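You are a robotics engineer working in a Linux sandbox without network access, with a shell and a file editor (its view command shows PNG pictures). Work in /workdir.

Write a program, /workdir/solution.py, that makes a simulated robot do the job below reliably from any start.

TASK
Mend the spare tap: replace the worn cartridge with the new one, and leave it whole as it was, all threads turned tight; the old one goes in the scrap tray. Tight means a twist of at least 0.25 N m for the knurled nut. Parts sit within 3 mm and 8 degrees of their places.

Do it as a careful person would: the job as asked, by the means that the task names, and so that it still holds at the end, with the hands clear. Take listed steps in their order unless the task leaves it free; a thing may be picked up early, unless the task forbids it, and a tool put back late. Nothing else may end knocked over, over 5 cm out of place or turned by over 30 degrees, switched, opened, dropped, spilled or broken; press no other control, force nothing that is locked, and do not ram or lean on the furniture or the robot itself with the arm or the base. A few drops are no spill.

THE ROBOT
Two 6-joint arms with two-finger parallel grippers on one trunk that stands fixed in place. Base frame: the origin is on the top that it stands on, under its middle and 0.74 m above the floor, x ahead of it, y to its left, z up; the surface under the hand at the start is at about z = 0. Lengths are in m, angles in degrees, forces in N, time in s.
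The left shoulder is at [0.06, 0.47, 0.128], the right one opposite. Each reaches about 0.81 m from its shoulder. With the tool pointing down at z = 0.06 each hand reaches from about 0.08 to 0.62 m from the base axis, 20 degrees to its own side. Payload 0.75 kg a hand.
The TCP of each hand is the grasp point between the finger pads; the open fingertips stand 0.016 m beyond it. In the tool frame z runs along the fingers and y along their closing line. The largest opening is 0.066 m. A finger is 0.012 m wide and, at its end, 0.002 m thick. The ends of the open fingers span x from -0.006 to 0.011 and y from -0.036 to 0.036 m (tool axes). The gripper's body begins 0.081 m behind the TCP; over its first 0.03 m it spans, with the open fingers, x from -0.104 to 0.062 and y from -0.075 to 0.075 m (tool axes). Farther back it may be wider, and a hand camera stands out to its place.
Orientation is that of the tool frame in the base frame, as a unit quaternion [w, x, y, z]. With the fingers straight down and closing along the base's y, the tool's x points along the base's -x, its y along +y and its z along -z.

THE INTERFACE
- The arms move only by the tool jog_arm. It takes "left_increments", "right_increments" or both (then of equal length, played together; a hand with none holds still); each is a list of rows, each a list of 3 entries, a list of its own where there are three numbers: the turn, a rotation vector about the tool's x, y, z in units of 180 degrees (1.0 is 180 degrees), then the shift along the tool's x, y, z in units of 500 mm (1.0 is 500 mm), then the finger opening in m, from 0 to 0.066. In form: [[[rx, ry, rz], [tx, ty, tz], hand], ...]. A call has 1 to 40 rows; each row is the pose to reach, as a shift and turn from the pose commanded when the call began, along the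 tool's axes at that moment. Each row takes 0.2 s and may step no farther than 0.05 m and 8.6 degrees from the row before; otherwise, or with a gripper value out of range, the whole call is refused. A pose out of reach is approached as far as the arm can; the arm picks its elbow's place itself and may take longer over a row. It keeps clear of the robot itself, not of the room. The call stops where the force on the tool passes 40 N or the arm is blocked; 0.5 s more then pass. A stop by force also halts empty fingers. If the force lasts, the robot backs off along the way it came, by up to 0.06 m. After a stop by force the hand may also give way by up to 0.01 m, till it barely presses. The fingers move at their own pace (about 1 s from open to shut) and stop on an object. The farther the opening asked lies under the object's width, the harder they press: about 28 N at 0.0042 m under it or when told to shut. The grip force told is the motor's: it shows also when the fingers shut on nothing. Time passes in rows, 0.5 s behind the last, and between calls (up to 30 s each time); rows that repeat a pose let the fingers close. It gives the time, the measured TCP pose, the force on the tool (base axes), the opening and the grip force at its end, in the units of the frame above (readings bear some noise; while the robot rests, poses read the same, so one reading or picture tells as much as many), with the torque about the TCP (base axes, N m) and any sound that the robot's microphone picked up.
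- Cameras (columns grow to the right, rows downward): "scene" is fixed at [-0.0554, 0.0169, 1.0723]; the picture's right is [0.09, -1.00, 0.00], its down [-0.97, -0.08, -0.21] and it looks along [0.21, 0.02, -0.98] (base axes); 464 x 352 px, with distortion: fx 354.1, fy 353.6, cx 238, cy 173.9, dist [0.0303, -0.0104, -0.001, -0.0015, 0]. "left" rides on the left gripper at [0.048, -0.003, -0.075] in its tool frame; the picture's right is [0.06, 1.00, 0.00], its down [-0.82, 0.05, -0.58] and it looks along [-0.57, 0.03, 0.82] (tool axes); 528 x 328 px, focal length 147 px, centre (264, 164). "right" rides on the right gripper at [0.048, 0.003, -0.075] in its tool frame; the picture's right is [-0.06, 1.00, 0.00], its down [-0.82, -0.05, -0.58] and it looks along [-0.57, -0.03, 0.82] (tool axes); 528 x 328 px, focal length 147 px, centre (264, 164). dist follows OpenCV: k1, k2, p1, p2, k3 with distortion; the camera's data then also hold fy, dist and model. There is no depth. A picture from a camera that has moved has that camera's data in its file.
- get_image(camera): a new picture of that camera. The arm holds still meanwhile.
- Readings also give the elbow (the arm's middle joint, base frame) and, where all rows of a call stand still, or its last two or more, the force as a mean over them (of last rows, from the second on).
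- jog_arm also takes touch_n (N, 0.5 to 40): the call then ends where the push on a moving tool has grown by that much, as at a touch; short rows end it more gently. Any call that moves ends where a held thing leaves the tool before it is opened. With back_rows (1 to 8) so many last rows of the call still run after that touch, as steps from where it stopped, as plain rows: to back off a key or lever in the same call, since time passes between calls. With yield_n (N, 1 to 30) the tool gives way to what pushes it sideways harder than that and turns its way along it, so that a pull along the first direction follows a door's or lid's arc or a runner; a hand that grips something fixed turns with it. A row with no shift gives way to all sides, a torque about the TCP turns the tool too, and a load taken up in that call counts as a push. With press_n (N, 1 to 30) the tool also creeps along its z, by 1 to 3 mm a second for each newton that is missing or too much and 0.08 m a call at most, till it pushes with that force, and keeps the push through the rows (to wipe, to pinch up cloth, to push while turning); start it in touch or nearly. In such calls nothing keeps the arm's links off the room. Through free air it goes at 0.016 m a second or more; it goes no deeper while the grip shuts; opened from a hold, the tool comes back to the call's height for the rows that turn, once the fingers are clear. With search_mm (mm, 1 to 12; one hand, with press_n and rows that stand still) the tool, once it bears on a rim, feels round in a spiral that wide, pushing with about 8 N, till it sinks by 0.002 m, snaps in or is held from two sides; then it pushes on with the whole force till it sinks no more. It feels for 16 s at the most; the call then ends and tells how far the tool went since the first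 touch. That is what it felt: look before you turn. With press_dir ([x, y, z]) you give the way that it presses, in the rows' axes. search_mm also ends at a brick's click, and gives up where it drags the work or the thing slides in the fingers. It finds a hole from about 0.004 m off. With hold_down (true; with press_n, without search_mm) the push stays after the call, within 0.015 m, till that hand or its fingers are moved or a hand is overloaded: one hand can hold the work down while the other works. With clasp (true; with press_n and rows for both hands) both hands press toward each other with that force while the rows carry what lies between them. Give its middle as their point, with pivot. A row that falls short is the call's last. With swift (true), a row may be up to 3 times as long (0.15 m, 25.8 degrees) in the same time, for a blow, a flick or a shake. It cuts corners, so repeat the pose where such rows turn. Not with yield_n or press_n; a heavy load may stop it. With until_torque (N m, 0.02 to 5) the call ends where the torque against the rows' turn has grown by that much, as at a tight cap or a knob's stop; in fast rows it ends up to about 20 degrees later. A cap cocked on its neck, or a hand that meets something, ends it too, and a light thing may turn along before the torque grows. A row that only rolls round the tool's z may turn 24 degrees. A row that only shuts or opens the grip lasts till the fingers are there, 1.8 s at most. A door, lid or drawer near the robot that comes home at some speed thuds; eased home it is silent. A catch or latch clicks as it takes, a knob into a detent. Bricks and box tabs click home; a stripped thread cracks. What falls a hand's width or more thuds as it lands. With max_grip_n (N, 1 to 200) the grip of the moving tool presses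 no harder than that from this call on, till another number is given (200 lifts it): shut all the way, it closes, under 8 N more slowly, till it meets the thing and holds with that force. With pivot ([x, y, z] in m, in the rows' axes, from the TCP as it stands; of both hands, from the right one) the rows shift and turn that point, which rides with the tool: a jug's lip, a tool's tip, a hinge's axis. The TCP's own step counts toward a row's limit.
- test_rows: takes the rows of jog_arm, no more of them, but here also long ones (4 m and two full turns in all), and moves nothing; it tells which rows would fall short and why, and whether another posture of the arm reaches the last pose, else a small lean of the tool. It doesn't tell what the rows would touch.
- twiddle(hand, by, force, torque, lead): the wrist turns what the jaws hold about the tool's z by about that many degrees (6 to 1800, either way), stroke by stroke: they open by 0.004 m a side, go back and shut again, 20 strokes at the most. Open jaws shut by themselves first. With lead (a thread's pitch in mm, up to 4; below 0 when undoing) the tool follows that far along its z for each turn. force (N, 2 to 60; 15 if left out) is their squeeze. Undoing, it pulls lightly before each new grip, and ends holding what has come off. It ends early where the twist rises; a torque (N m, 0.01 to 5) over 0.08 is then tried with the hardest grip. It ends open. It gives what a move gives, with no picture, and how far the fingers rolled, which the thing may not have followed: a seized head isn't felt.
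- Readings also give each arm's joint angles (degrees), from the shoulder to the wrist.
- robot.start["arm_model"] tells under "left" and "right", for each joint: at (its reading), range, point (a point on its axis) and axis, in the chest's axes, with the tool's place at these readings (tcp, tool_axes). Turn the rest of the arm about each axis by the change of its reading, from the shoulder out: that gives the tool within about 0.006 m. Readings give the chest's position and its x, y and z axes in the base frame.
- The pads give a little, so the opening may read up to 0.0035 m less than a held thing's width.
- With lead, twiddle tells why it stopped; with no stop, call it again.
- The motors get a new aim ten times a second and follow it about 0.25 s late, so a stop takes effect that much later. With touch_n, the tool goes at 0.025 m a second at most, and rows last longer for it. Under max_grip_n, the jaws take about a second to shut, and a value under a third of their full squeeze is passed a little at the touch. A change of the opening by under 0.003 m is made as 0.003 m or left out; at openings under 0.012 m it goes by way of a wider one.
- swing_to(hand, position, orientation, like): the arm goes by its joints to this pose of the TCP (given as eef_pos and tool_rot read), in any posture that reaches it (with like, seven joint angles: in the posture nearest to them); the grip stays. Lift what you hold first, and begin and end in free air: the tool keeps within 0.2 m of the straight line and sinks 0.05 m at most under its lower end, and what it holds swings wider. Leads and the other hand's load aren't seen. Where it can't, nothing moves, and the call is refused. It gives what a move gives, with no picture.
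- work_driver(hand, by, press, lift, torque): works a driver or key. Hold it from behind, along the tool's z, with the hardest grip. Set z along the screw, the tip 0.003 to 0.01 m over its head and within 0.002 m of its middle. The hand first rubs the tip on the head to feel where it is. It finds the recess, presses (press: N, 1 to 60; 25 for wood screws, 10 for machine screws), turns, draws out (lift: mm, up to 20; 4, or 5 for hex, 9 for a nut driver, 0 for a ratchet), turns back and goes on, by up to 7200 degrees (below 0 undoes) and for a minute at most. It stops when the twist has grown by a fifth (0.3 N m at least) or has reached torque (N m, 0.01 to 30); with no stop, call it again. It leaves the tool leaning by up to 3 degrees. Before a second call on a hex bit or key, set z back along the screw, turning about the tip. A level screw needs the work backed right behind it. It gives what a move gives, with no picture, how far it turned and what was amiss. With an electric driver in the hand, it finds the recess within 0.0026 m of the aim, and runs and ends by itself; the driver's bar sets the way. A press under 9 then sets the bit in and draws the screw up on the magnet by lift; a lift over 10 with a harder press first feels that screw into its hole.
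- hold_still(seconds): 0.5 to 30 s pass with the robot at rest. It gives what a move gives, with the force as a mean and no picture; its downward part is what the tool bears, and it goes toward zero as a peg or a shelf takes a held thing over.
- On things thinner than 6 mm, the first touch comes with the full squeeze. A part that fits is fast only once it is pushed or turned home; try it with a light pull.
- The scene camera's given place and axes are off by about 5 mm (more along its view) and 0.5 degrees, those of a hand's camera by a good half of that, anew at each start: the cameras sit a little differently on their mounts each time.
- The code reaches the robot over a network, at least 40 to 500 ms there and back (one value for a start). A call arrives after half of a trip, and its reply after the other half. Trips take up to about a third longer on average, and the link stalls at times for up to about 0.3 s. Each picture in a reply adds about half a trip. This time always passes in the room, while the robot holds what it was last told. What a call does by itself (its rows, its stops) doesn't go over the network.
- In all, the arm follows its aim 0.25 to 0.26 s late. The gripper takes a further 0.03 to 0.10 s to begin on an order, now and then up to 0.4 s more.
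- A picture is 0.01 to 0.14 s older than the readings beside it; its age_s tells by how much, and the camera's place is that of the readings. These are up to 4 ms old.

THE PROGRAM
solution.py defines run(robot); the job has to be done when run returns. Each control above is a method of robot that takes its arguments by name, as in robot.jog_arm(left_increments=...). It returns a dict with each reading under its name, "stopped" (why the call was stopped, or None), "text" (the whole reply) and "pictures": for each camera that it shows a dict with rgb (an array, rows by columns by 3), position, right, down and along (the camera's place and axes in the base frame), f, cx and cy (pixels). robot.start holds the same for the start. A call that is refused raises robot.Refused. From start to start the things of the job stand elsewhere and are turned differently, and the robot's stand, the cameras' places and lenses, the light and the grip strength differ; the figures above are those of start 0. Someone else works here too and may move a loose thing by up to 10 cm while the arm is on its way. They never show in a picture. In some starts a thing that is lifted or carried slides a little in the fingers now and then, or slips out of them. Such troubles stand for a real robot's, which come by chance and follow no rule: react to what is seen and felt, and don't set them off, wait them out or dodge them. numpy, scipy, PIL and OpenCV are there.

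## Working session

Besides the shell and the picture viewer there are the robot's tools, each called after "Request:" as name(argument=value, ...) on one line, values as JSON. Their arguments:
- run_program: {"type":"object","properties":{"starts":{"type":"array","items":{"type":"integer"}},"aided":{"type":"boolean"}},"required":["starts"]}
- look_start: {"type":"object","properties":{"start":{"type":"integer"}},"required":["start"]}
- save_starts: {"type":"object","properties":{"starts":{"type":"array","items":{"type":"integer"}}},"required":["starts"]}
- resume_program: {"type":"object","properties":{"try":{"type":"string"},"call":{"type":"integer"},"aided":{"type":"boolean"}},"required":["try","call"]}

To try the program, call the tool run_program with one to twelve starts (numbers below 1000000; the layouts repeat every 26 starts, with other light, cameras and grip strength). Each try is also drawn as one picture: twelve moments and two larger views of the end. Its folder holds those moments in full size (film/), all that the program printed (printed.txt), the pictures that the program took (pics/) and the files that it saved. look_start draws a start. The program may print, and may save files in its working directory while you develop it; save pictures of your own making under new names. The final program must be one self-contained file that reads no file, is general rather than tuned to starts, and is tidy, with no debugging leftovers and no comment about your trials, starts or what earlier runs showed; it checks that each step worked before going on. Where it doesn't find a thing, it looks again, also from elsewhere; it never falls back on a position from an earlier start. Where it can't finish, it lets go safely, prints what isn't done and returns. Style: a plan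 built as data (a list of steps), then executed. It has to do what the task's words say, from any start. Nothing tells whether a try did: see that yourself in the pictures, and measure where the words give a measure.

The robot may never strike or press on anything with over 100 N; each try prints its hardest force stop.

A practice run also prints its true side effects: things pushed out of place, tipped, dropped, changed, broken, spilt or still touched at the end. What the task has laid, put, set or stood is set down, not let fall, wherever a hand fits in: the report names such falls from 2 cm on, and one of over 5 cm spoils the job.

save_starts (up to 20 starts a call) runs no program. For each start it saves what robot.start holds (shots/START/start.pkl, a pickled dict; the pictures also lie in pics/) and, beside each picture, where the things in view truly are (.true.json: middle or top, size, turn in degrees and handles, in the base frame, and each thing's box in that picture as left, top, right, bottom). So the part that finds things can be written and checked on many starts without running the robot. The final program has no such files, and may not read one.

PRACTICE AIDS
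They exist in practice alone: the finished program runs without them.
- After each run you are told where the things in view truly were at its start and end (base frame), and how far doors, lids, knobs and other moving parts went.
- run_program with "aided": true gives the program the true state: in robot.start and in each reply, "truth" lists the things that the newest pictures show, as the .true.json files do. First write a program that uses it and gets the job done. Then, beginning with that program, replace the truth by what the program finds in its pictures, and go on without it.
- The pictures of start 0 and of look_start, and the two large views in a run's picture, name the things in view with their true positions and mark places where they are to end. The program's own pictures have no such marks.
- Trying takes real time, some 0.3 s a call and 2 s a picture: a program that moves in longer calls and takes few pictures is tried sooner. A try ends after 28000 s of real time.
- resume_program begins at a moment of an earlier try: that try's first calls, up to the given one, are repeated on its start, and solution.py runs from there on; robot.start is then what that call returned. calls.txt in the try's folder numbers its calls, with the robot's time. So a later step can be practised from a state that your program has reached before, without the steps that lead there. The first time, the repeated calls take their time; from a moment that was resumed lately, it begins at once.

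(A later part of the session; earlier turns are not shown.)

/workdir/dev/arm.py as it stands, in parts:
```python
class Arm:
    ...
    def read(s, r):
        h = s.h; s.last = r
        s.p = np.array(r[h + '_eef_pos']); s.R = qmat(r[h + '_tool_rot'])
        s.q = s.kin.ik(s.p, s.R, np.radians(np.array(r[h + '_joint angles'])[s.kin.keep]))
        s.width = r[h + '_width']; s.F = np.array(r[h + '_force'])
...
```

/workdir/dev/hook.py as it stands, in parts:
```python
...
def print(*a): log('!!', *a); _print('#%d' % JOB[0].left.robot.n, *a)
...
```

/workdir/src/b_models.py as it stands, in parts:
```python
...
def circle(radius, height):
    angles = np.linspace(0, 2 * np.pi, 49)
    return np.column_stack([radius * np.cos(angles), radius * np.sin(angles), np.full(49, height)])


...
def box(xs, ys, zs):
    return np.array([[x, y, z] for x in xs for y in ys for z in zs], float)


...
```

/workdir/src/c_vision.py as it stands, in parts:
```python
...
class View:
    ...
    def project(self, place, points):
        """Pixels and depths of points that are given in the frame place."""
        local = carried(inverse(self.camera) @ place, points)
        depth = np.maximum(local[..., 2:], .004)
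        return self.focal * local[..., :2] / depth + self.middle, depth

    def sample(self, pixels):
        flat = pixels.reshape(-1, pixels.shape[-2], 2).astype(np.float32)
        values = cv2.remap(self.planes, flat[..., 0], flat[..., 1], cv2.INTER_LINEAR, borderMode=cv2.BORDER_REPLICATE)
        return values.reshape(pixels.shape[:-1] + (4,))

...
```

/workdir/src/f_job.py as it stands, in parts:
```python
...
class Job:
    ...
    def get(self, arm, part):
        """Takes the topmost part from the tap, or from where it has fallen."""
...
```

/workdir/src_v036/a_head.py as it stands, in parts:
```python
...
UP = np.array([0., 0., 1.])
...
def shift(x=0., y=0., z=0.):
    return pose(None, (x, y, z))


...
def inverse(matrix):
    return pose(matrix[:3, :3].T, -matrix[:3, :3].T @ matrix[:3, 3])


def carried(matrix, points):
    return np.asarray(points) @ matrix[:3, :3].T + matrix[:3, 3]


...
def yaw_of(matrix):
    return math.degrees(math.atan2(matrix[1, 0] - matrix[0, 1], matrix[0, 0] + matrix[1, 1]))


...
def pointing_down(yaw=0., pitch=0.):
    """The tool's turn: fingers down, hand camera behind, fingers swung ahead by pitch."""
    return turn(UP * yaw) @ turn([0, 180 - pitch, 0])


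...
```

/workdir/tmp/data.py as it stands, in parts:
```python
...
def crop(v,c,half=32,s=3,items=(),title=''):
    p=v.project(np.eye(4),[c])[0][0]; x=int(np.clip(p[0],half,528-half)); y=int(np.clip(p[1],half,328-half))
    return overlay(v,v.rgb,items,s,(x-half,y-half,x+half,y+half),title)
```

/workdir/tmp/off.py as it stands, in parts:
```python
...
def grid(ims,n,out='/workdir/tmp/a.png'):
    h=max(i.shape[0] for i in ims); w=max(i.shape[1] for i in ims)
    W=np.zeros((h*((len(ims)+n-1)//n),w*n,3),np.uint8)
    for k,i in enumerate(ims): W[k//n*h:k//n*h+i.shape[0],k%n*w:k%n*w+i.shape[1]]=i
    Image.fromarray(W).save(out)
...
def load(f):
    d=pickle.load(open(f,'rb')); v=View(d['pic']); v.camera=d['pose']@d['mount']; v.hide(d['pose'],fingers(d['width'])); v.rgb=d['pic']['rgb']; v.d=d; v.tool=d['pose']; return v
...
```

```bash
cd /workdir; cat build.sh ed.py ev lg lv; cat dev/hook.py; cat dev/x_drop2.py; cat tmp/off.py tmp/jb.py; ls runs | wc -l; ls tmp | head -150
```

```text
#!/bin/bash
# build.sh [state file] [until] [extra file] [first step for a v file]
cd /workdir
cat src/*.py dev/hook.py > solution.py
if [ -n "$1" ] && [ "$1" != - ]; then python3 -c "
import sys,zlib,base64,pickle
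d=pickle.load(open('$1','rb'))
if isinstance(d,dict): d=(int('$1'.split('/v')[-1][:-4]),${4:-99},d['state'])
import os
b=os.path.dirname('$1')+'/before.pkl'
if os.path.exists(b): d[2]['refs']=pickle.load(open(b,'rb'))
print('RESUME = %r' % base64.b64encode(zlib.compress(pickle.dumps(d))).decode()); print('call', d[0], file=sys.stderr)" >> solution.py; fi
[ -n "$2" ] && echo "UNTIL = $2" >> solution.py
[ -n "$3" ] && [ "$3" != - ] && cat $3 >> solution.py
python3 -m py_compile solution.py
def edit(p,*pairs):
    p='/workdir/src/'+p if '/' not in p else p
    s=open(p).read()
    for a,b in pairs:
        assert s.count(a)==1,(s.count(a),a)
        s=s.replace(a,b)
    open(p,'w').write(s)
def between(p,a,b,new):
    p='/workdir/src/'+p
    s=open(p).read(); assert s.count(a)==1,(s.count(a),a); i=s.index(a); j=s.index(b,i+1) if b else len(s)
    open(p,'w').write(s[:i]+new+s[j:])
#!/bin/bash
# ev RUN: per try, the calls per step, the seat results, the weak fits and all mishaps
python3 - "$@" <<'P'
import sys,re,glob
for d in sorted(glob.glob('/workdir/runs/%s*'%sys.argv[1])):
    out=[];n=0;step=None;cur=[]
    for l in open(d+'/log.txt'):
        m=re.match(r'\s*#(\d+)',l)
        if m: n=int(m.group(1))
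        m=re.match(r'== step (\d+) at call (\d+)',l)
        if m: out.append('\n  ' * 0 + '|%s@%s'%m.groups()); continue
        if l.startswith('!!'): out.append('#%d!%s'%(n,l.split(': ',1)[-1].strip()))
        if '< seat False' in l: out.append('MISS#%d'%n)
        m=re.match(r'\s+(fit_\w+|rib_of) ([\d.]+)',l)
        if m and len(sys.argv)>2 and (m.group(1)!='fit_tap'): out.append('%s%s'%(m.group(1)[4],m.group(2)[1:]))
        if 'tint' in l: out.append(l.strip().replace(' ',''))
        if 'stopped' in l and 'torque' not in l: out.append('STOP#%d'%n)
    print(d.split('/')[-1],' '.join(out),'END',n)
P
#!/bin/bash
# lg run_dir [keep words]: the log, with only the named things of the truth
python3 - "$@" <<'P'
import sys,re,glob
d=glob.glob('/workdir/runs/%s*'%sys.argv[1])[0]; keep=sys.argv[2].split(',') if len(sys.argv)>2 else []
lo,hi=(int(sys.argv[3]),int(sys.argv[4])) if len(sys.argv)>4 else (0,9999); n=0
for l in open(d+'/log.txt'):
    l=l.rstrip(); m=re.match(r'\s*#(\d+)',l)
    if m: n=int(m.group(1))
    if not lo<=n<=hi: continue
    if ' look ' in l:
        a,b=l.split(' look ',1); l=a+' look '+'; '.join(t for t in b.split('; ') if t.split(' ')[0] in keep)
    l=re.sub(r", 'press_dir': \[[^]]*\]",'',l)
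    print(re.sub(r' +',' ',l).replace('[ ','[')[:330])
P
#!/bin/bash
# lv run_start keep lo hi: the log without the moves
/workdir/lg "$@" | grep -v '^ #[0-9]* [0-9]*s [lr] \|> survey\|fit_tap\|> see_tap\|> choose\|> find_loose\|> pick\|> fetch\|> obtain' | sed 's/ yaw .* lean .*//; s/\.[0-9]\([] ]\)/\1/g' | cut -c1-${W:-210}


import pickle, time, base64, zlib, traceback, random
np.set_printoptions(precision=1, suppress=True, linewidth=220, floatmode='fixed')
LOGF = open('log.txt', 'w')
_print = print
def log(*a): _print(*a, file=LOGF, flush=True)
def print(*a): log('!!', *a); _print('#%d' % JOB[0].left.robot.n, *a)
CALLS = []
class Spy:
    def __init__(s, robot, n=0): s.r = robot; s.n = n; s.start = robot.start; s.Refused = robot.Refused; s.pic = None; s.truth = None; s.clock = 0
    def __getattr__(s, name):
        def call(**kw):
            s.n += 1; r = getattr(s.r, name)(**kw); s.kw = {k: v for k, v in kw.items() if 'increments' not in k}
            if name == 'get_image': s.pic = r['pictures'][kw['camera']]; s.truth = r.get('truth')
            if name in ('jog_arm', 'hold_still'): CALLS.append((s.n, {k: v[-1] if 'increments' in k else v for k, v in kw.items()}, {k: v for k, v in r.items() if k not in ('pictures', 'truth')}))
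            if name == 'test_rows': log('  #%d test' % s.n, r['text'][:200])
            s.clock = r.get('clock', s.clock)
            return r
        return call
def brief(a, tag=''):
    L = a.reply; h = a.side; P = a.pose
    extra = [l for l in L['text'].split('\n') if not l.startswith(('left_', 'right_', 'chest', 'clock', 'right joints', 'left joints', 'stops so far'))]
    log('  #%d %.0fs %s%s' % (a.robot.n, L['clock'], h[0], tag), P[:3, 3] * 1000, 'yaw %.1f' % yaw_of(P @ inverse(pointing_down())), 'lean', lean_of(P @ turn([180, 0, 0]))[:2], 'F', L[h + '_force'], 'Tz', L[h + '_ft_torque'][2], 'w %.1f' % (L[h + '_width'] * 1000), 'g', L[h + '_grip_force'], a.robot.kw or '', extra or '')
_note = Arm.note
def note(a, r):
    _note(a, r)
    if hasattr(a, 'mount'): brief(a)
Arm.note = note
_look = Arm.look
JOB = [None]
NAMED = dict(PARTS, loose=LOOSE_NUT)
def pname(p): return 'loose' if p is LOOSE_NUT else p.name
def state(job):
    d = {k: v for k, v in job.__dict__.items() if k not in ('refusal', 'left', 'right', 'main', 'bare', 'mounted', 'eye', 'before')}
    d['main'] = job.main.side; d['eye'] = job.eye and job.eye.side; d['mounted'] = [pname(p) for p in job.mounted]; d['bare'] = np.packbits(job.bare)
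    for h in ('left', 'right'): d[h] = {k: (pname(v) if k == 'part' and v else v) for k, v in getattr(job, h).__dict__.items() if k not in ('robot', 'reply')}
    return d
def restore(robot, d):
    job = Job.__new__(Job); job.__dict__.update(d); job.refusal = robot.Refused
    for h in ('left', 'right'):
        a = Arm.__new__(Arm); a.level = None; a.__dict__.update(d[h]); a.robot = robot; a.part = NAMED.get(a.part); setattr(job, h, a)
    job.main = getattr(job, d['main']); job.eye = d['eye'] and getattr(job, d['eye']); job.mounted = [NAMED[n] for n in d['mounted']]
    job.bare = np.unpackbits(d['bare'])[:TABLE[..., 0].size].reshape(TABLE.shape[:2]).astype(bool)
    job.before = {}
    for o, (pic, camera, hidden) in d.get('refs', {}).items():
        v = View(pic); v.camera = camera; v.hidden = hidden; job.before[o] = v
    if 'refs' in d: pickle.dump(job.__dict__.pop('refs'), open('before.pkl', 'wb'))
    return job
LAST = {}
def look(a):
    v = _look(a); s = a.robot; LAST['arm'] = a
    pickle.dump(dict(pic=s.pic, truth=s.truth, side=a.side, pose=a.pose, mount=a.mount, width=a.width, state=state(JOB[0]) if JOB[0] else None), open('v%03d.pkl' % s.n, 'wb'))
    log('  #%d look' % s.n, '; '.join('%s %s y%s t%s' % (t['name'].split()[-1] if 'cartridge' not in t['name'] else t['name'].split()[0], [round(x * 1000) for x in t['centre']], t.get('yaw'), t.get('tilt')) for t in s.truth or [] if 'centre' in t and t['name'].split()[-1] not in ('leaflet', 'napkin', 'basket') and t['name'] != 'parts tray'))
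    return v
Arm.look = look
def logged(name):
    f = globals()[name]
    def g(*a, **k):
        r = f(*a, **k); P = r.pose
        log('     %s %.2f' % (name, r.support), P[:3, 3] * 1000, 'yaw %.1f' % yaw_of(P), 'lean', lean_of(P)[:2], *(['top', carried(P, UP * .15) * 1000, 'armlean', turn_of(pose(LAST['arm'].lean))[:2]] if name == 'fit_tap' else []))
        FITS.append((LAST['arm'].robot.n, name, P, r.support, [x.name for x in a if isinstance(x, Part)])); pickle.dump(FITS, open('fits.pkl', 'wb'))
        return r
    globals()[name] = g
FITS = []
for _n in [n for n in globals() if n.startswith(('fit_', 'rib_')) and n != 'fit_part']: logged(_n)
_likely = likely_poses
def likely_poses(view, spots, part, reach):
    t0 = time.process_time(); r = _likely(view, spots, part, reach)
    log('     likely %s %d spots %.1fs:' % (part.name, len(spots), time.process_time() - t0), '; '.join('%.2f %s t%.0f' % (s, middle_of(part, P) * 1000, tilt_of(P)) for s, P in r[:5]))
    return r
def traced(name):
    f = getattr(Job, name)
    def g(job, *a, **k):
        log('   > %s' % name, *[x.name if isinstance(x, Part) else x.side for x in a if isinstance(x, (Part, Arm))])
        t0 = time.process_time(); r = f(job, *a, **k)
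        if name in ('is_seated', 'seat', 'tighten', 'choose'): log('   < %s' % name, r)
        if name == 'parking': log('   < parking %.1fs' % (time.process_time() - t0), r and (r[0][:3, 3] * 1000, round(tilt_of(r[0])), round(tilt_of(r[1])), round(yaw_of(r[0]))))
        if name == 'survey':
            log('   < survey', a[0], 'at', job.left.robot.n)
            if len(a) == 1: REFS[a[0]] = (job.left.robot.pic, r.camera, r.hidden.copy()); pickle.dump(REFS, open('before.pkl', 'wb'))
        if name == 'find_loose': log('   < find_loose', r and '; '.join('%.2f %s t%.0f' % (s, middle_of(a[1], P) * 1000, tilt_of(P)) for s, P in r.fits))
        return r
    setattr(Job, name, g)
for _n in 'see_tap survey find_on_tap find_loose take pull release set_down park parking choose pick fetch obtain aim seat is_seated tighten'.split(): traced(_n)
REFS = {}; RESUME = None; UNTIL = 99; EXTRA = None
def run(robot):
    first = 0
    if RESUME:
        n, first, d = pickle.loads(zlib.decompress(base64.b64decode(RESUME))); robot = Spy(robot, n); job = restore(robot, d)
    else:
        robot = Spy(robot); job = Job(robot)
    JOB[0] = job
    try:
        for number, step in list(enumerate(PLAN))[first:UNTIL]:
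            log('== step %d at call %d: %s' % (number, robot.n, step.words)); pickle.dump((robot.n, number, state(job)), open('s%02d.pkl' % number, 'wb'))
            if not job.attempt(step):
                print('GAVE UP'); break
        pickle.dump((robot.n, min(UNTIL, len(PLAN)), state(job)), open('s%02d.pkl' % min(UNTIL, len(PLAN)), 'wb'))
        if EXTRA: EXTRA(job)
        elif UNTIL == 99: job.stand_back()
    except Exception:
        log(traceback.format_exc()); _print(traceback.format_exc()[-900:])
    pickle.dump((CALLS, robot.start.get('arm_model')), open('calls.pkl', 'wb'))
    _print('END', robot.n, 'clock %.0f' % robot.clock)
CHANCE = .3
DROPPED = []; RND = []
_travel, _play = Arm.travel, Arm.play
def travel(a, target, wary=False):
    if not RND: RND.append(random.Random(int(a.robot.start['pictures']['left']['rgb'].sum()) if 'left' in a.robot.start.get('pictures', {}) else 1))
    key = a.part and (a.part.name, NEW in JOB[0].mounted)
    a.doomed = bool(key) and key not in DROPPED and len(DROPPED) < 4 and RND[0].random() < CHANCE
    if a.doomed: DROPPED.append(key)
    _travel(a, target, wary)
def play(a, changes, **options):
    if not getattr(a, 'doomed', False): return _play(a, changes, **options)
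    a.doomed = False; k = RND[0].randint(1, len(changes)); rows = a.rows(changes[:k] + [changes[k - 1]] * 2)
    for row in rows[a.side + '_increments'][max(k - 2, 0):]: row[2] = min(a.span + .012, OPEN)
    a.note(a.robot.jog_arm(**rows)); slip, a.part = Slip(a.part, a.pose @ a.hold), None
    print('DROP', slip.part.name, np.round(a.pose[:3, 3] * 1000)); a.grip(OPEN)
    raise slip
Arm.travel, Arm.play = travel, play
import sys, pickle, glob, json, time
from PIL import Image
for _f in sorted(glob.glob('/workdir/src/*.py')): exec(open(_f).read())
np.set_printoptions(precision=2,suppress=True,linewidth=220,floatmode='fixed',sign=' ')
def qpose(rd,h):
    q=rd[h+'_tool_rot']; return pose(Rotation.from_quat([q[1],q[2],q[3],q[0]]).as_matrix(),rd[h+'_eef_pos'])
def overlay(v,rgb,items,s=3,box=(150,10,380,230),title=''):
    im=((rgb/255.)**.7*255).astype(np.uint8); im=cv2.resize(im,None,fx=s,fy=s,interpolation=cv2.INTER_CUBIC)
    for place,solids in items:
      P,px,nr,ct,_=v.edges(place,solids)
      if not len(P): continue
      ms,ws=v.nearest_edge(px,nr,ct,1.5)
      for q,m,w in zip(px,ms,ws):
        c=(0,255,0) if w>.25 and abs(m)<.5 else (255,255,0) if w>.25 and abs(m)<1 else (255,0,255)
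        cv2.circle(im,tuple(np.round(((q+.5)*s-.5)*8).astype(int)),7,c,-1,cv2.LINE_AA,3)
    im=np.ascontiguousarray(im[box[1]*s:box[3]*s,box[0]*s:box[2]*s]); cv2.putText(im,title,(3,14),0,.5,(0,255,255),1); return im
def grid(ims,n,out='/workdir/tmp/a.png'):
    h=max(i.shape[0] for i in ims); w=max(i.shape[1] for i in ims)
    W=np.zeros((h*((len(ims)+n-1)//n),w*n,3),np.uint8)
    for k,i in enumerate(ims): W[k//n*h:k//n*h+i.shape[0],k%n*w:k%n*w+i.shape[1]]=i
    Image.fromarray(W).save(out)
def start_truth(s):
    T={}
    for f in glob.glob(f'/workdir/shots/{s%26}/pics/*.true.json'):
        for t in json.load(open(f))['things']:
            if 'centre' in t: T[t['name']]=t
    y=T['spare tap']['yaw']+90; a=np.array(T['spare tap']['centre'][:2])+.03*np.array([np.cos(np.radians(y)),np.sin(np.radians(y))])
    P={k:standing([*t['centre'][:2],0],t.get('yaw',0)+90) for k,t in T.items()}; P['tap']=standing([*a,0],y); return P
def load(f):
    d=pickle.load(open(f,'rb')); v=View(d['pic']); v.camera=d['pose']@d['mount']; v.hide(d['pose'],fingers(d['width'])); v.rgb=d['pic']['rgb']; v.d=d; v.tool=d['pose']; return v
def looks(run,s): return sorted(glob.glob(f'/workdir/runs/{run:03d}_start{s}/v*.pkl'))
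exec(open('/workdir/tmp/data.py').read())
import re
def leaflet_truth(s):
    S=start_truth(s); L=[p for k,p in S.items() if 'leaflet' in k][0]
    y=(yaw_of(L)+90)%180-90
    return standing(L[:3,3],y)@shift(-.0965)
class Rob:
    Refused=KeyError
    def __init__(s,n): s.start=pickle.load(open('/workdir/shots/%d/start.pkl'%(n%26),'rb'))
def mkjob(d):
    s=int(d.split('start')[1]); job=Job(Rob(s)); log=open(d+'/log.txt').read()
    m=re.search(r'== step (\d+) at call (\d+): look for room[^\n]*\n(.*?)(== step|> see_tap)',log,re.S)
    ns=[int(x) for x in re.findall(r'#(\d+) look',m.group(3))][:2]
    for n in ns:
        v=load(d+'/v%03d.pkl'%n); job.tap=v.d['state']['tap']; job.main=getattr(job,v.d['state']['main'])
        v.hide(job.tap,tap_model(job.mounted)); job.bare|=v.wood()
    job.leaflet=leaflet_truth(s); job.s=s
    return job
def dirs():
    seen={}
    for d in sorted(glob.glob('/workdir/runs/03[034]_*')): seen[int(d.split('start')[1])%26]=d
    return [seen[k] for k in sorted(seen)]
def job_at(v,s):
    job=Job(Rob(s)); d=v.d['state']; N=dict(PARTS,loose=LOOSE_NUT)
    for k in 'tap leaflet places axes failures'.split(): setattr(job,k,d[k])
    job.mounted=[N[n] for n in d['mounted']]; job.main=getattr(job,d['main'])
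    job.bare=np.unpackbits(d['bare'])[:TABLE[...,0].size].reshape(TABLE.shape[:2]).astype(bool); return job
124
D.pkl
E_dome.pkl
E_handle.pkl
E_new.pkl
E_nut.pkl
E_worn.pkl
F_dome.pkl
F_handle.pkl
F_new.pkl
F_nut.pkl
F_ring.pkl
F_washer.pkl
F_worn.pkl
M_dome.pkl
M_handle.pkl
M_nut.pkl
S_dome.pkl
S_new.pkl
S_nut.pkl
S_ring.pkl
S_washer.pkl
S_worn.pkl
__pycache__
a.png
aims.pkl
all.py
b.png
c1.py
c2.py
c3.py
data.py
dims.py
e1.py
e2.py
e3.py
e_job_old.py
el.py
f1.py
g1.py
hands.png
j1.py
j2.py
jb.py
k1.py
k2.py
k3.py
k4.py
k5.py
lay.py
m1.py
m2.py
m3.py
moves.py
n1.py
n2.py
n3.py
n4.py
n5.py
n6.py
o1.py
o2.py
off.py
p1.py
p2.py
p3.py
p4.py
p5.py
p6.py
p7.py
q1.py
q2.py
q3.py
q4.py
q5.py
r1.py
r2.py
r3.py
r4.py
r5.py
r6.py
r7.py
s2.py
s3.py
s4.py
s5.py
scenes0.png
scenes1.png
scenes2.png
t1.py
t2.py
u0.py
u1.py
u2.py
u3.py
u4.py
u5.py
u6.py
u7.py
u8.py
v.py
w1.py
w2.py
w3.py
w4.py
w5.py
w6.py
w7.py
w8.py
w9.py
washer.pkl
x1.py
x2.py
y1.py
y2.py
y3.py
y4.py
y5.py
y6.py
y7.py
```

```bash
cd /workdir; cat tmp/y6.py tmp/y7.py; grep -l washer.pkl tmp/*.py; ls runs/037_start114 runs/037_start114/pics | head -30; ls runs | tail -80 | tr '\n' ' '
```

```text
# y6 SCALE run_start n n ...: pictures; outlooks with their masks
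exec(open('/workdir/tmp/jb.py').read())
N=dict(PARTS,loose=LOOSE_NUT)
def job_at(v,s,d):
    job=Job(Rob(s)); st=v.d['state']
    for k in 'tap leaflet places resting failures'.split(): setattr(job,k,st[k])
    job.mounted=[N[n] for n in st['mounted']]; job.main=getattr(job,st['main'])
    job.bare=np.unpackbits(st['bare'])[:TABLE[...,0].size].reshape(TABLE.shape[:2]).astype(bool)
    for h in 'left','right':
        a=getattr(job,h); a.__dict__.update(st[h]); a.part=N.get(a.part)
    for o,(pic,camera,hidden) in pickle.load(open(d+'before.pkl','rb')).items():
        b=View(pic); b.camera=camera; b.hidden=hidden; b.rgb=pic['rgb']; job.before[o]=b
    return job
def surveys(d):
    out={}; part=None
    for l in open(d+'log.txt'):
        m=re.match(r'\s+> survey ?(.*)',l)
        if m: part=m.group(1).strip()
        m=re.match(r'\s+< survey (\(.*\)) at (\d+)',l)
        if m and part: out[int(m.group(2))]=(eval(m.group(1)),PARTS[part])
    return out
def masked(d,n):
    v=load(d+'v%03d.pkl'%n); job=job_at(v,int(d.split('start')[1][:-1]),d); o,part=surveys(d)[n]
    job.leave_out(v,part); v.keep_changes(job.before[o]); return v,job,o,part
def shown(v,title='',s=1,name=None):
    im=((v.rgb/255.)**.7*255); im=np.where(v.hidden[...,None]>0,im*.6+[0,0,50],im).astype(np.uint8)[:220]; im=cv2.resize(im,None,fx=s,fy=s,interpolation=cv2.INTER_CUBIC)
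    for t in v.d['truth'] or []:
        if t['name']==name and 'centre' in t: cv2.circle(im,tuple(np.rint(v.project(np.eye(4),[t['centre']])[0][0]*s).astype(int)),int(22*s),(0,255,0),1)
    cv2.putText(im,title,(3,14),0,.5,(0,255,255),1); return im
if __name__=='__main__':
  ims=[]; s=float(sys.argv[1])
  for a in sys.argv[2:]:
    if '_' in a: d='/workdir/runs/%s/'%a.replace('_','_start'); S=surveys(d); continue
    n=int(a)
    if n in S: v,job,o,part=masked(d,n); ims.append(shown(v,a,s,part.name))
    else: v=load(d+'v%03d.pkl'%n); v.hidden[:]=0; ims.append(shown(v,a,s))
  grid(ims,int(1700/528/s))
# y7 run_start n ...: the middle of the pictures, enlarged
exec(open('/workdir/tmp/off.py').read())
ims=[]
for a in sys.argv[1:]:
    if '_' in a: d='/workdir/runs/%s/'%a.replace('_','_start'); continue
    v=load(d+'v%03d.pkl'%int(a)); ims.append(overlay(v,v.rgb,[],3,(194,40,334,190),a))
grid(ims,4)
tmp/w4.py
runs/037_start114:
before.pkl
calls.pkl
calls.txt
film
film.png
fits.pkl
log.txt
pics
printed.txt
s00.pkl
s01.pkl
s02.pkl
s03.pkl
s04.pkl
s05.pkl
s06.pkl
s07.pkl
s08.pkl
s09.pkl
s10.pkl
s11.pkl
s12.pkl
s13.pkl
s20.pkl
solution.py
v005.pkl
v008.pkl
v011.pkl
v016.pkl
021_start28 021_start31 021_start49 022_start49 023_start49 024_start49 025_start49 026_start49 027_start49 028_start49 029_start49 030_start50 030_start51 030_start52 030_start53 030_start54 030_start55 030_start56 030_start57 030_start58 030_start59 030_start60 030_start61 031_start62 031_start63 031_start64 031_start65 032_start62 032_start63 032_start64 033_start65 033_start66 033_start67 033_start68 033_start69 033_start70 033_start71 033_start72 033_start73 033_start74 033_start75 033_start76 034_start77 034_start78 034_start79 034_start80 034_start81 034_start82 034_start83 034_start84 034_start85 034_start86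 034_start87 034_start88 035_start89 035_start90 035_start91 035_start92 035_start94 035_start97 036_start100 036_start101 036_start102 036_start103 036_start104 036_start97 036_start98 036_start99 037_start105 037_start106 037_start107 037_start108 037_start109 037_start110 037_start111 037_start112 037_start113 037_start114 037_start115 037_start116 
```

```bash
cd /workdir; cat tmp/w4.py; cat tmp/w9.py; cat tmp/data.py | head -50
```

```text
exec(open('/workdir/tmp/data.py').read())
# washer or not: all hover pictures of the tap with only the cartridge, or cartridge and washer, on it
ims=[]; rows=[]
for d in sorted(glob.glob('/workdir/runs/03[0356]_*')):
    fits=pickle.load(open(d+'/fits.pkl','rb')); got={}
    for n in sorted({f[0] for f in fits if f[1]=='fit_tap'}):
        dd=pickle.load(open(d+'/v%03d.pkl'%n,'rb')); m=dd['state']['mounted']
        if len(m) not in (1,2) or dd['state'][dd['side']]['part'] or abs(yaw_of(dd['pose']@inverse(pointing_down()))-yaw_of(dd['state']['tap']))>10: continue
        f=max((f for f in fits if f[0]==n and f[1]=='fit_tap'),key=lambda f:f[3])
        if f[3]<.52: continue
        v=load(d+'/v%03d.pkl'%n); T={t['name']:t for t in dd['truth'] if 'centre' in t}
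        w=T.get('thrust washer'); on=bool(w and w['centre'][2]>.13)
        got[(m[0][:3],on)]=(v,f[2])
    for key,(v,tap) in got.items():
        P=tap@shift(z=.141); px=v.project(P,circle(.0135,.004))[0]; a=np.median(v.sample(px),0)
        pl=np.median(v.sample(v.project(tap,box(np.linspace(-.05,.05,9),(-.06,-.05,.05,.06),[.0195]))[0]),0)
        rows.append((key,d[-11:],a,pl))
        if d.endswith(('101','97','89','92','65','70')): ims.append(crop(v,carried(tap,UP*.143),28,3,title='%s %s %s'%(d[-3:],*key)))
pickle.dump(rows,open('/workdir/tmp/washer.pkl','wb'))
for key in sorted({r[0] for r in rows}):
    A=np.array([np.r_[r[2],r[2][0]-r[3][0],r[2][3]/r[3][3]] for r in rows if r[0]==key]); print(key,len(A),'min',A.min(0),'max',A.max(0))
grid(ims,9)
exec(open('/workdir/tmp/jb.py').read())
S=pickle.load(open('/workdir/tmp/aims.pkl','rb'))
for s in S:
    v=View.__new__(View); v.__dict__.update(s['v']); s['v']=v; s['mounted']=[PARTS[m] for m in s['mounted']]
def A(s):
    v=s['v']; model=tap_model(s['mounted'])
    return v.fit(v.slide(s['tap'],model,.006).pose,model,[.003,.003,.001 if s['level'] is None else .0001,.5,.5,1],carried(s['tap'],UP*.14))
def B(s):
    return fit_tap(s['v'],s['tap'],s['mounted'],.012,(0,),.004 if s['level'] is None else .0002)
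def C(s,lean=2):
    v=s['v']; model=tap_model(s['mounted']); top=only(model[:3])+model[3:]; out=[]
    for rise in (-.006,-.003,0,.003,.006) if s['level'] is None else (0,):
        P=v.slide(shift(z=rise)@s['tap'],top,.008).pose; piv=carried(P,UP*.13)
        aside=(v.slide(P,only(model,'plate'),.012).pose-P)[:3,3]
        Q=turn(np.degrees(np.cross(aside,UP)/.11),piv)@P
        out.append(v.fit(Q,model,[.003,.003,.001 if s['level'] is None else .0001,lean,lean,1],piv))
    return best(out)
def D(s):
    v=s['v']; model=tap_model(s['mounted']); top=only(model[:3])+model[3:]; out=[]
    for rise in (-.006,-.003,0,.003,.006) if s['level'] is None else (0,):
        P=v.slide(shift(z=rise)@s['tap'],top,.008).pose
        out.append(v.fit(P,top,[.003,.003,.001 if s['level'] is None else .0001,.5,.5,1],carried(P,UP*.13)))
    return best(out)
if __name__=='__main__':
  G={}
  for s in S:
    if sys.argv[1] not in s['name']: continue
    e=[]
    for F in A,B,C,D:
        f=F(s); l=carried(inverse(f.pose),s['mid']); est=carried(turn(UP*yaw_of(f.pose)),l); e.append(np.r_[(est-s['true'])*1000,f.support])
    key=(s['name'][:6],s['kind'],s['pitch']>12); G.setdefault(key,[]).append(e)
    if s['pitch']>22: print(s['tag'],s['kind'],round(s['pitch']),' | '.join('%4.1f %4.1f %4.1f %.2f'%tuple(x) for x in e))
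  for k,e in sorted(G.items()):
    e=np.array(e); print(k,len(e),' | '.join('rms %.1f %.1f max %.1f min %.2f'%(*np.sqrt((e[:,i,:2]**2).mean(0)),np.hypot(e[:,i,0],e[:,i,1]).max(),e[:,i,3].min()) for i in range(4)))
exec(open('/workdir/tmp/off.py').read())
def truth_in(v,name):
    return next((t for t in v.d['truth'] or [] if t['name']==name and 'centre' in t),None)
def samples(name,kinds=('close',),runs='034'):
    for d in sorted(glob.glob('/workdir/runs/%s_*'%runs)):
        for t in pickle.load(open(d+'/tags.pkl','rb')):
            if t[1] in kinds and (len(t)<3 or t[2]==name):
                v=load(d+'/v%03d.pkl'%t[0]); v.tag='%s:%d'%(d.split('start')[1],t[0]); v.extra=t[3:]; v.start=int(d.split('start')[1]); tr=truth_in(v,name)
                if tr: yield v,tr
def crop(v,c,half=32,s=3,items=(),title=''):
    p=v.project(np.eye(4),[c])[0][0]; x=int(np.clip(p[0],half,528-half)); y=int(np.clip(p[1],half,328-half))
    return overlay(v,v.rgb,items,s,(x-half,y-half,x+half,y+half),title)
```

```bash
cd /workdir; export OMP_NUM_THREADS=1 OPENBLAS_NUM_THREADS=1; cat > tmp/w4.py <<'E'
exec(open('/workdir/tmp/data.py').read())
ims=[]; rows=[]
for d in sorted(glob.glob('/workdir/runs/03[03567]_*')):
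    fits=pickle.load(open(d+'/fits.pkl','rb')); got={}
    for n in sorted({f[0] for f in fits if f[1]=='fit_tap'}):
        dd=pickle.load(open(d+'/v%03d.pkl'%n,'rb')); m=dd['state']['mounted']
        if len(m) not in (1,2) or dd['state'][dd['side']]['part'] or abs(yaw_of(dd['pose']@inverse(pointing_down()))-yaw_of(dd['state']['tap']))>10: continue
        f=max((f for f in fits if f[0]==n and f[1]=='fit_tap'),key=lambda f:f[3])
        if f[3]<.52: continue
        v=load(d+'/v%03d.pkl'%n); T={t['name']:t for t in dd['truth'] if 'centre' in t}
        w=T.get('thrust washer'); on=bool(w and w['centre'][2]>.13)
        got[(m[0][:3],on)]=(d,n,f[2])
    for key,x in got.items(): rows.append((key,)+x)
pickle.dump(rows,open('/workdir/tmp/washer2.pkl','wb'))
E
python3 tmp/w4.py; cat > tmp/w5.py <<'E'
exec(open('/workdir/tmp/data.py').read())
rows=pickle.load(open('/workdir/tmp/washer2.pkl','rb')); ims=[]
from collections import Counter; print(Counter(r[0] for r in rows))
for key,d,n,tap in rows:
    if key[0]=='new' and ('037' in d or '036' in d):
        v=load(d+'/v%03d.pkl'%n); ims.append(crop(v,carried(tap,UP*.143),24,3,title='%s %s'%(d[-3:],key[1])))
grid(ims,10)
E
python3 tmp/w5.py
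```

```text
Counter({('wor', True): 42, ('new', False): 32, ('new', True): 29, ('wor', False): 1})
```

View /workdir/tmp/a.png

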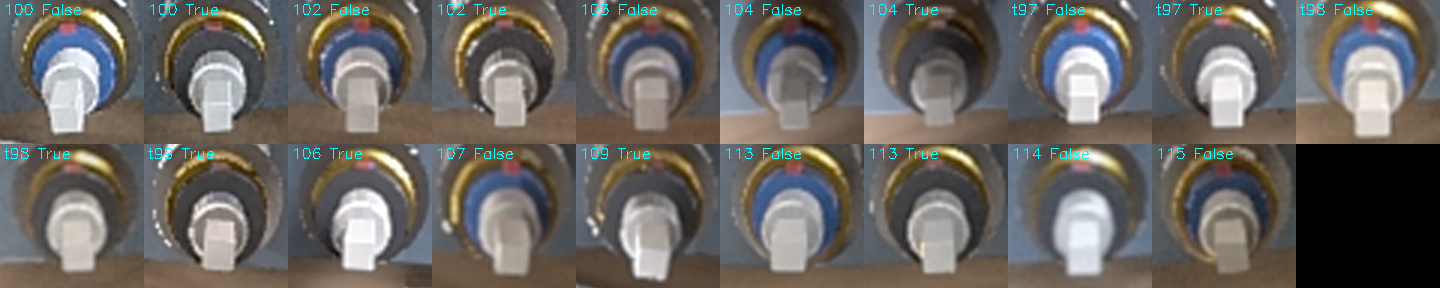

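```bash
cd /workdir; export OMP_NUM_THREADS=1 OPENBLAS_NUM_THREADS=1; W=200 ./lv 037_start114 washer,new 655 760 | head -30; cat > tmp/w5.py <<'E'
exec(open('/workdir/tmp/data.py').read())
rows=pickle.load(open('/workdir/tmp/washer2.pkl','rb')); G={}
for key,d,n,tap in rows:
    v=load(d+'/v%03d.pkl'%n); P=tap@shift(z=.141)
    if '114' in d and key[0]=='new': key=('new',True); print(n)
    ring=v.sample(v.project(P,circle(.0135,.004)[np.r_[12:37]])[0])
    stem=np.median(v.sample(v.project(tap,box((-.003,0,.003),(-.003,0,.003),(.17,.175,.18)))[0]),0)
    allv=np.median(v.planes[::4,::4].reshape(-1,4),0)
    a=np.median(ring,0); G.setdefault(key,[]).append(np.r_[a,a[:3]-stem[:3],a[3]/stem[3]])
for k,A in G.items():
    A=np.array(A); print(k,len(A),'\n min',A.min(0),'\n max',A.max(0))
E
python3 tmp/w5.py
```

```text
 < seat True
 > release right
 > is_seated right thrust washer
 #671 look
 < is_seated False
!! put on the thrust washer: the thrust washer is not on its seat
 #674 look
 < survey (0.22, -0.1) at 674
 likely thrust washer 15 spots 0.1s: 0.55 [78 -176 9] t0; 0.43 [104 -158 3] t0; 0.35 [187 -256 -1] t0; 0.32 [205 -202 9] t0; 0.27 [312 -278 -0] t0
 #677 look
 likely thrust washer 1 spots 0.0s: 0.33 [110 -184 -0] t0
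 fit_loose 0.41 [105 -158 3]
 < find_loose None
 #682 look
 < survey (0.22, 0.1) at 682
 likely thrust washer 8 spots 0.1s: 0.25 [173 -57 16] t0; 0.24 [170 -60 -1] t0; 0.00 [74 155 -1] t0; 0.00 [117 137 -1] t0
 #687 look
 < survey (0.34, -0.1) at 687
 likely thrust washer 9 spots 0.1s: 0.28 [385 -281 9] t0; 0.23 [271 -211 4] t0; 0.20 [269 -179 4] t0; 0.00 [366 -282 -1] t0; 0.00 [260 -264 -1] t0
 #692 look
 < survey (0.34, 0.1) at 692
 likely thrust washer 0 spots 0.0s:
 #697 look
 < survey (0.1, -0.1) at 697
 likely thrust washer 7 spots 0.1s: 0.43 [109 -165 8] t0; 0.28 [154 -201 -0] t0; 0.27 [162 -181 -0] t0; 0.00 [207 -215 -1] t0; 0.00 [150 -230 -1] t0
 #702 look
 < survey (0.1, 0.1) at 702
 likely thrust washer 9 spots 0.0s: 0.26 [49 229 -1] t0; 0.20 [72 180 -0] t0; 0.00 [68 271 -1] t0; 0.00 [70 156 -1] t0; 0.00 [165 -57 -1] t0
 #707 look
 < survey (0.22, -0.3) at 707
671
('wor', True) 42 
 min [-0.09 -0.02 -0.04  0.30  0.15 -0.06 -0.14  0.51] 
 max [ 0.07  0.06  0.05  0.50  0.20 -0.04 -0.12  0.67]
('new', False) 31 
 min [ 0.27 -0.25 -0.28  0.34  0.37 -0.26 -0.27  0.52] 
 max [ 0.50 -0.09 -0.17  0.64  0.50 -0.14 -0.23  0.69]
('new', True) 30 
 min [-0.06 -0.03 -0.06  0.30  0.01 -0.02 -0.04  0.41] 
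 max [ 0.09  0.04  0.02  0.48  0.05  0.01 -0.02  0.53]
('wor', False) 1 
 min [ 0.07 -0.02 -0.05  0.42  0.17 -0.05 -0.12  0.57] 
 max [ 0.07 -0.02 -0.05  0.42  0.17 -0.05 -0.12  0.57]
```

```bash
cd /workdir; export OMP_NUM_THREADS=1 OPENBLAS_NUM_THREADS=1; sed -i "s/ or abs(yaw_of(dd\['pose'\]@inverse(pointing_down()))-yaw_of(dd\['state'\]\['tap'\]))>10: continue/: continue/; s/on=bool(w and w\['centre'\]\[2\]>.13)/on=len(m)==2/; s/got\[(m\[0\]\[:3\],on)\]/got[(m[0][:3],on,dd['side'])]/" tmp/w4.py; python3 tmp/w4.py; cat > tmp/w5.py <<'E'
exec(open('/workdir/tmp/data.py').read())
rows=pickle.load(open('/workdir/tmp/washer2.pkl','rb')); G={}
for key,d,n,tap in rows:
    v=load(d+'/v%03d.pkl'%n); P=tap@shift(z=.141)
    stem=np.median(v.sample(v.project(tap,box((-.003,0,.003),(-.003,0,.003),(.175,.18)))[0]),0)
    c,_,_,l=v.sample(v.project(P,circle(.0135,.004))[0]).T
    G.setdefault(key[:2],[]).append((np.mean((c-stem[0]<.28)&(l<.75*stem[3])),d[-6:],n))
for k,A in G.items():
    A=sorted(A); print(k,len(A),[('%.2f'%a[0],)+a[1:] for a in A[:4]+A[-4:]])
E
python3 tmp/w5.py
```

```text
('wor', True) 43 [('0.49', 'art104', 237), ('0.69', 'tart73', 258), ('0.71', 'art112', 285), ('0.71', 'tart67', 241), ('0.82', 'tart53', 240), ('0.82', 'tart74', 239), ('0.82', 'tart97', 242), ('0.84', 'tart97', 242)]
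('wor', False) 43 [('0.00', 'art102', 297), ('0.00', 'art103', 424), ('0.00', 'art113', 388), ('0.00', 'tart52', 278), ('0.31', 'tart97', 296), ('0.33', 'tart97', 298), ('0.35', 'art106', 562), ('0.37', 'tart60', 285)]
('new', False) 64 [('0.06', 'tart69', 432), ('0.06', 'tart72', 381), ('0.06', 'tart98', 488), ('0.08', 'art104', 396), ('0.39', 'tart97', 563), ('0.43', 'tart76', 396), ('0.49', 'art102', 404), ('0.49', 'art103', 523)]
('new', True) 30 [('0.71', 'art104', 448), ('0.71', 'tart65', 471), ('0.71', 'tart67', 442), ('0.73', 'tart58', 431), ('0.80', 'tart75', 458), ('0.80', 'tart92', 451), ('0.80', 'tart97', 672), ('0.82', 'tart97', 535)]
```

```bash
cd /workdir; export OMP_NUM_THREADS=1 OPENBLAS_NUM_THREADS=1; cat > tmp/w5.py <<'E'
exec(open('/workdir/tmp/data.py').read())
rows=pickle.load(open('/workdir/tmp/washer2.pkl','rb')); G={}
for key,d,n,tap in rows:
    v=load(d+'/v%03d.pkl'%n); P=tap@shift(z=.141)
    stem=np.median(v.sample(v.project(tap,box((-.003,0,.003),(-.003,0,.003),(.175,.18)))[0]),0)
    px,depth=v.project(P,circle(.013,.004)); near=depth[:,0]<=np.median(depth)
    c,_,_,l=v.sample(px)[near].T
    G.setdefault(key[:2],[]).append((np.mean((c-stem[0]<.26)&(l<.75*stem[3])),d[-6:],n))
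for k,A in G.items():
    A=sorted(A); print(k,len(A),[('%.2f'%a[0],)+a[1:] for a in A[:4]+A[-4:]])
E
python3 tmp/w5.py
```

```text
('wor', True) 43 [('0.80', 'art104', 237), ('1.00', 'art100', 240), ('1.00', 'art101', 387), ('1.00', 'art102', 239), ('1.00', 'tart97', 242), ('1.00', 'tart97', 242), ('1.00', 'tart98', 237), ('1.00', 'tart99', 233)]
('wor', False) 43 [('0.00', 'art102', 297), ('0.00', 'art103', 424), ('0.00', 'art112', 336), ('0.00', 'art113', 388), ('0.36', 'art114', 522), ('0.36', 'tart60', 285), ('0.36', 'tart90', 296), ('0.36', 'tart97', 296)]
('new', False) 64 [('0.00', 'art100', 401), ('0.00', 'art103', 528), ('0.00', 'art104', 396), ('0.00', 'art106', 854), ('0.58', 'art115', 468), ('0.58', 'tart67', 389), ('0.73', 'art102', 404), ('0.85', 'art103', 523)]
('new', True) 30 [('1.00', 'art100', 451), ('1.00', 'art102', 459), ('1.00', 'art104', 448), ('1.00', 'art106', 906), ('1.00', 'tart97', 535), ('1.00', 'tart97', 672), ('1.00', 'tart98', 618), ('1.00', 'tart99', 442)]
```

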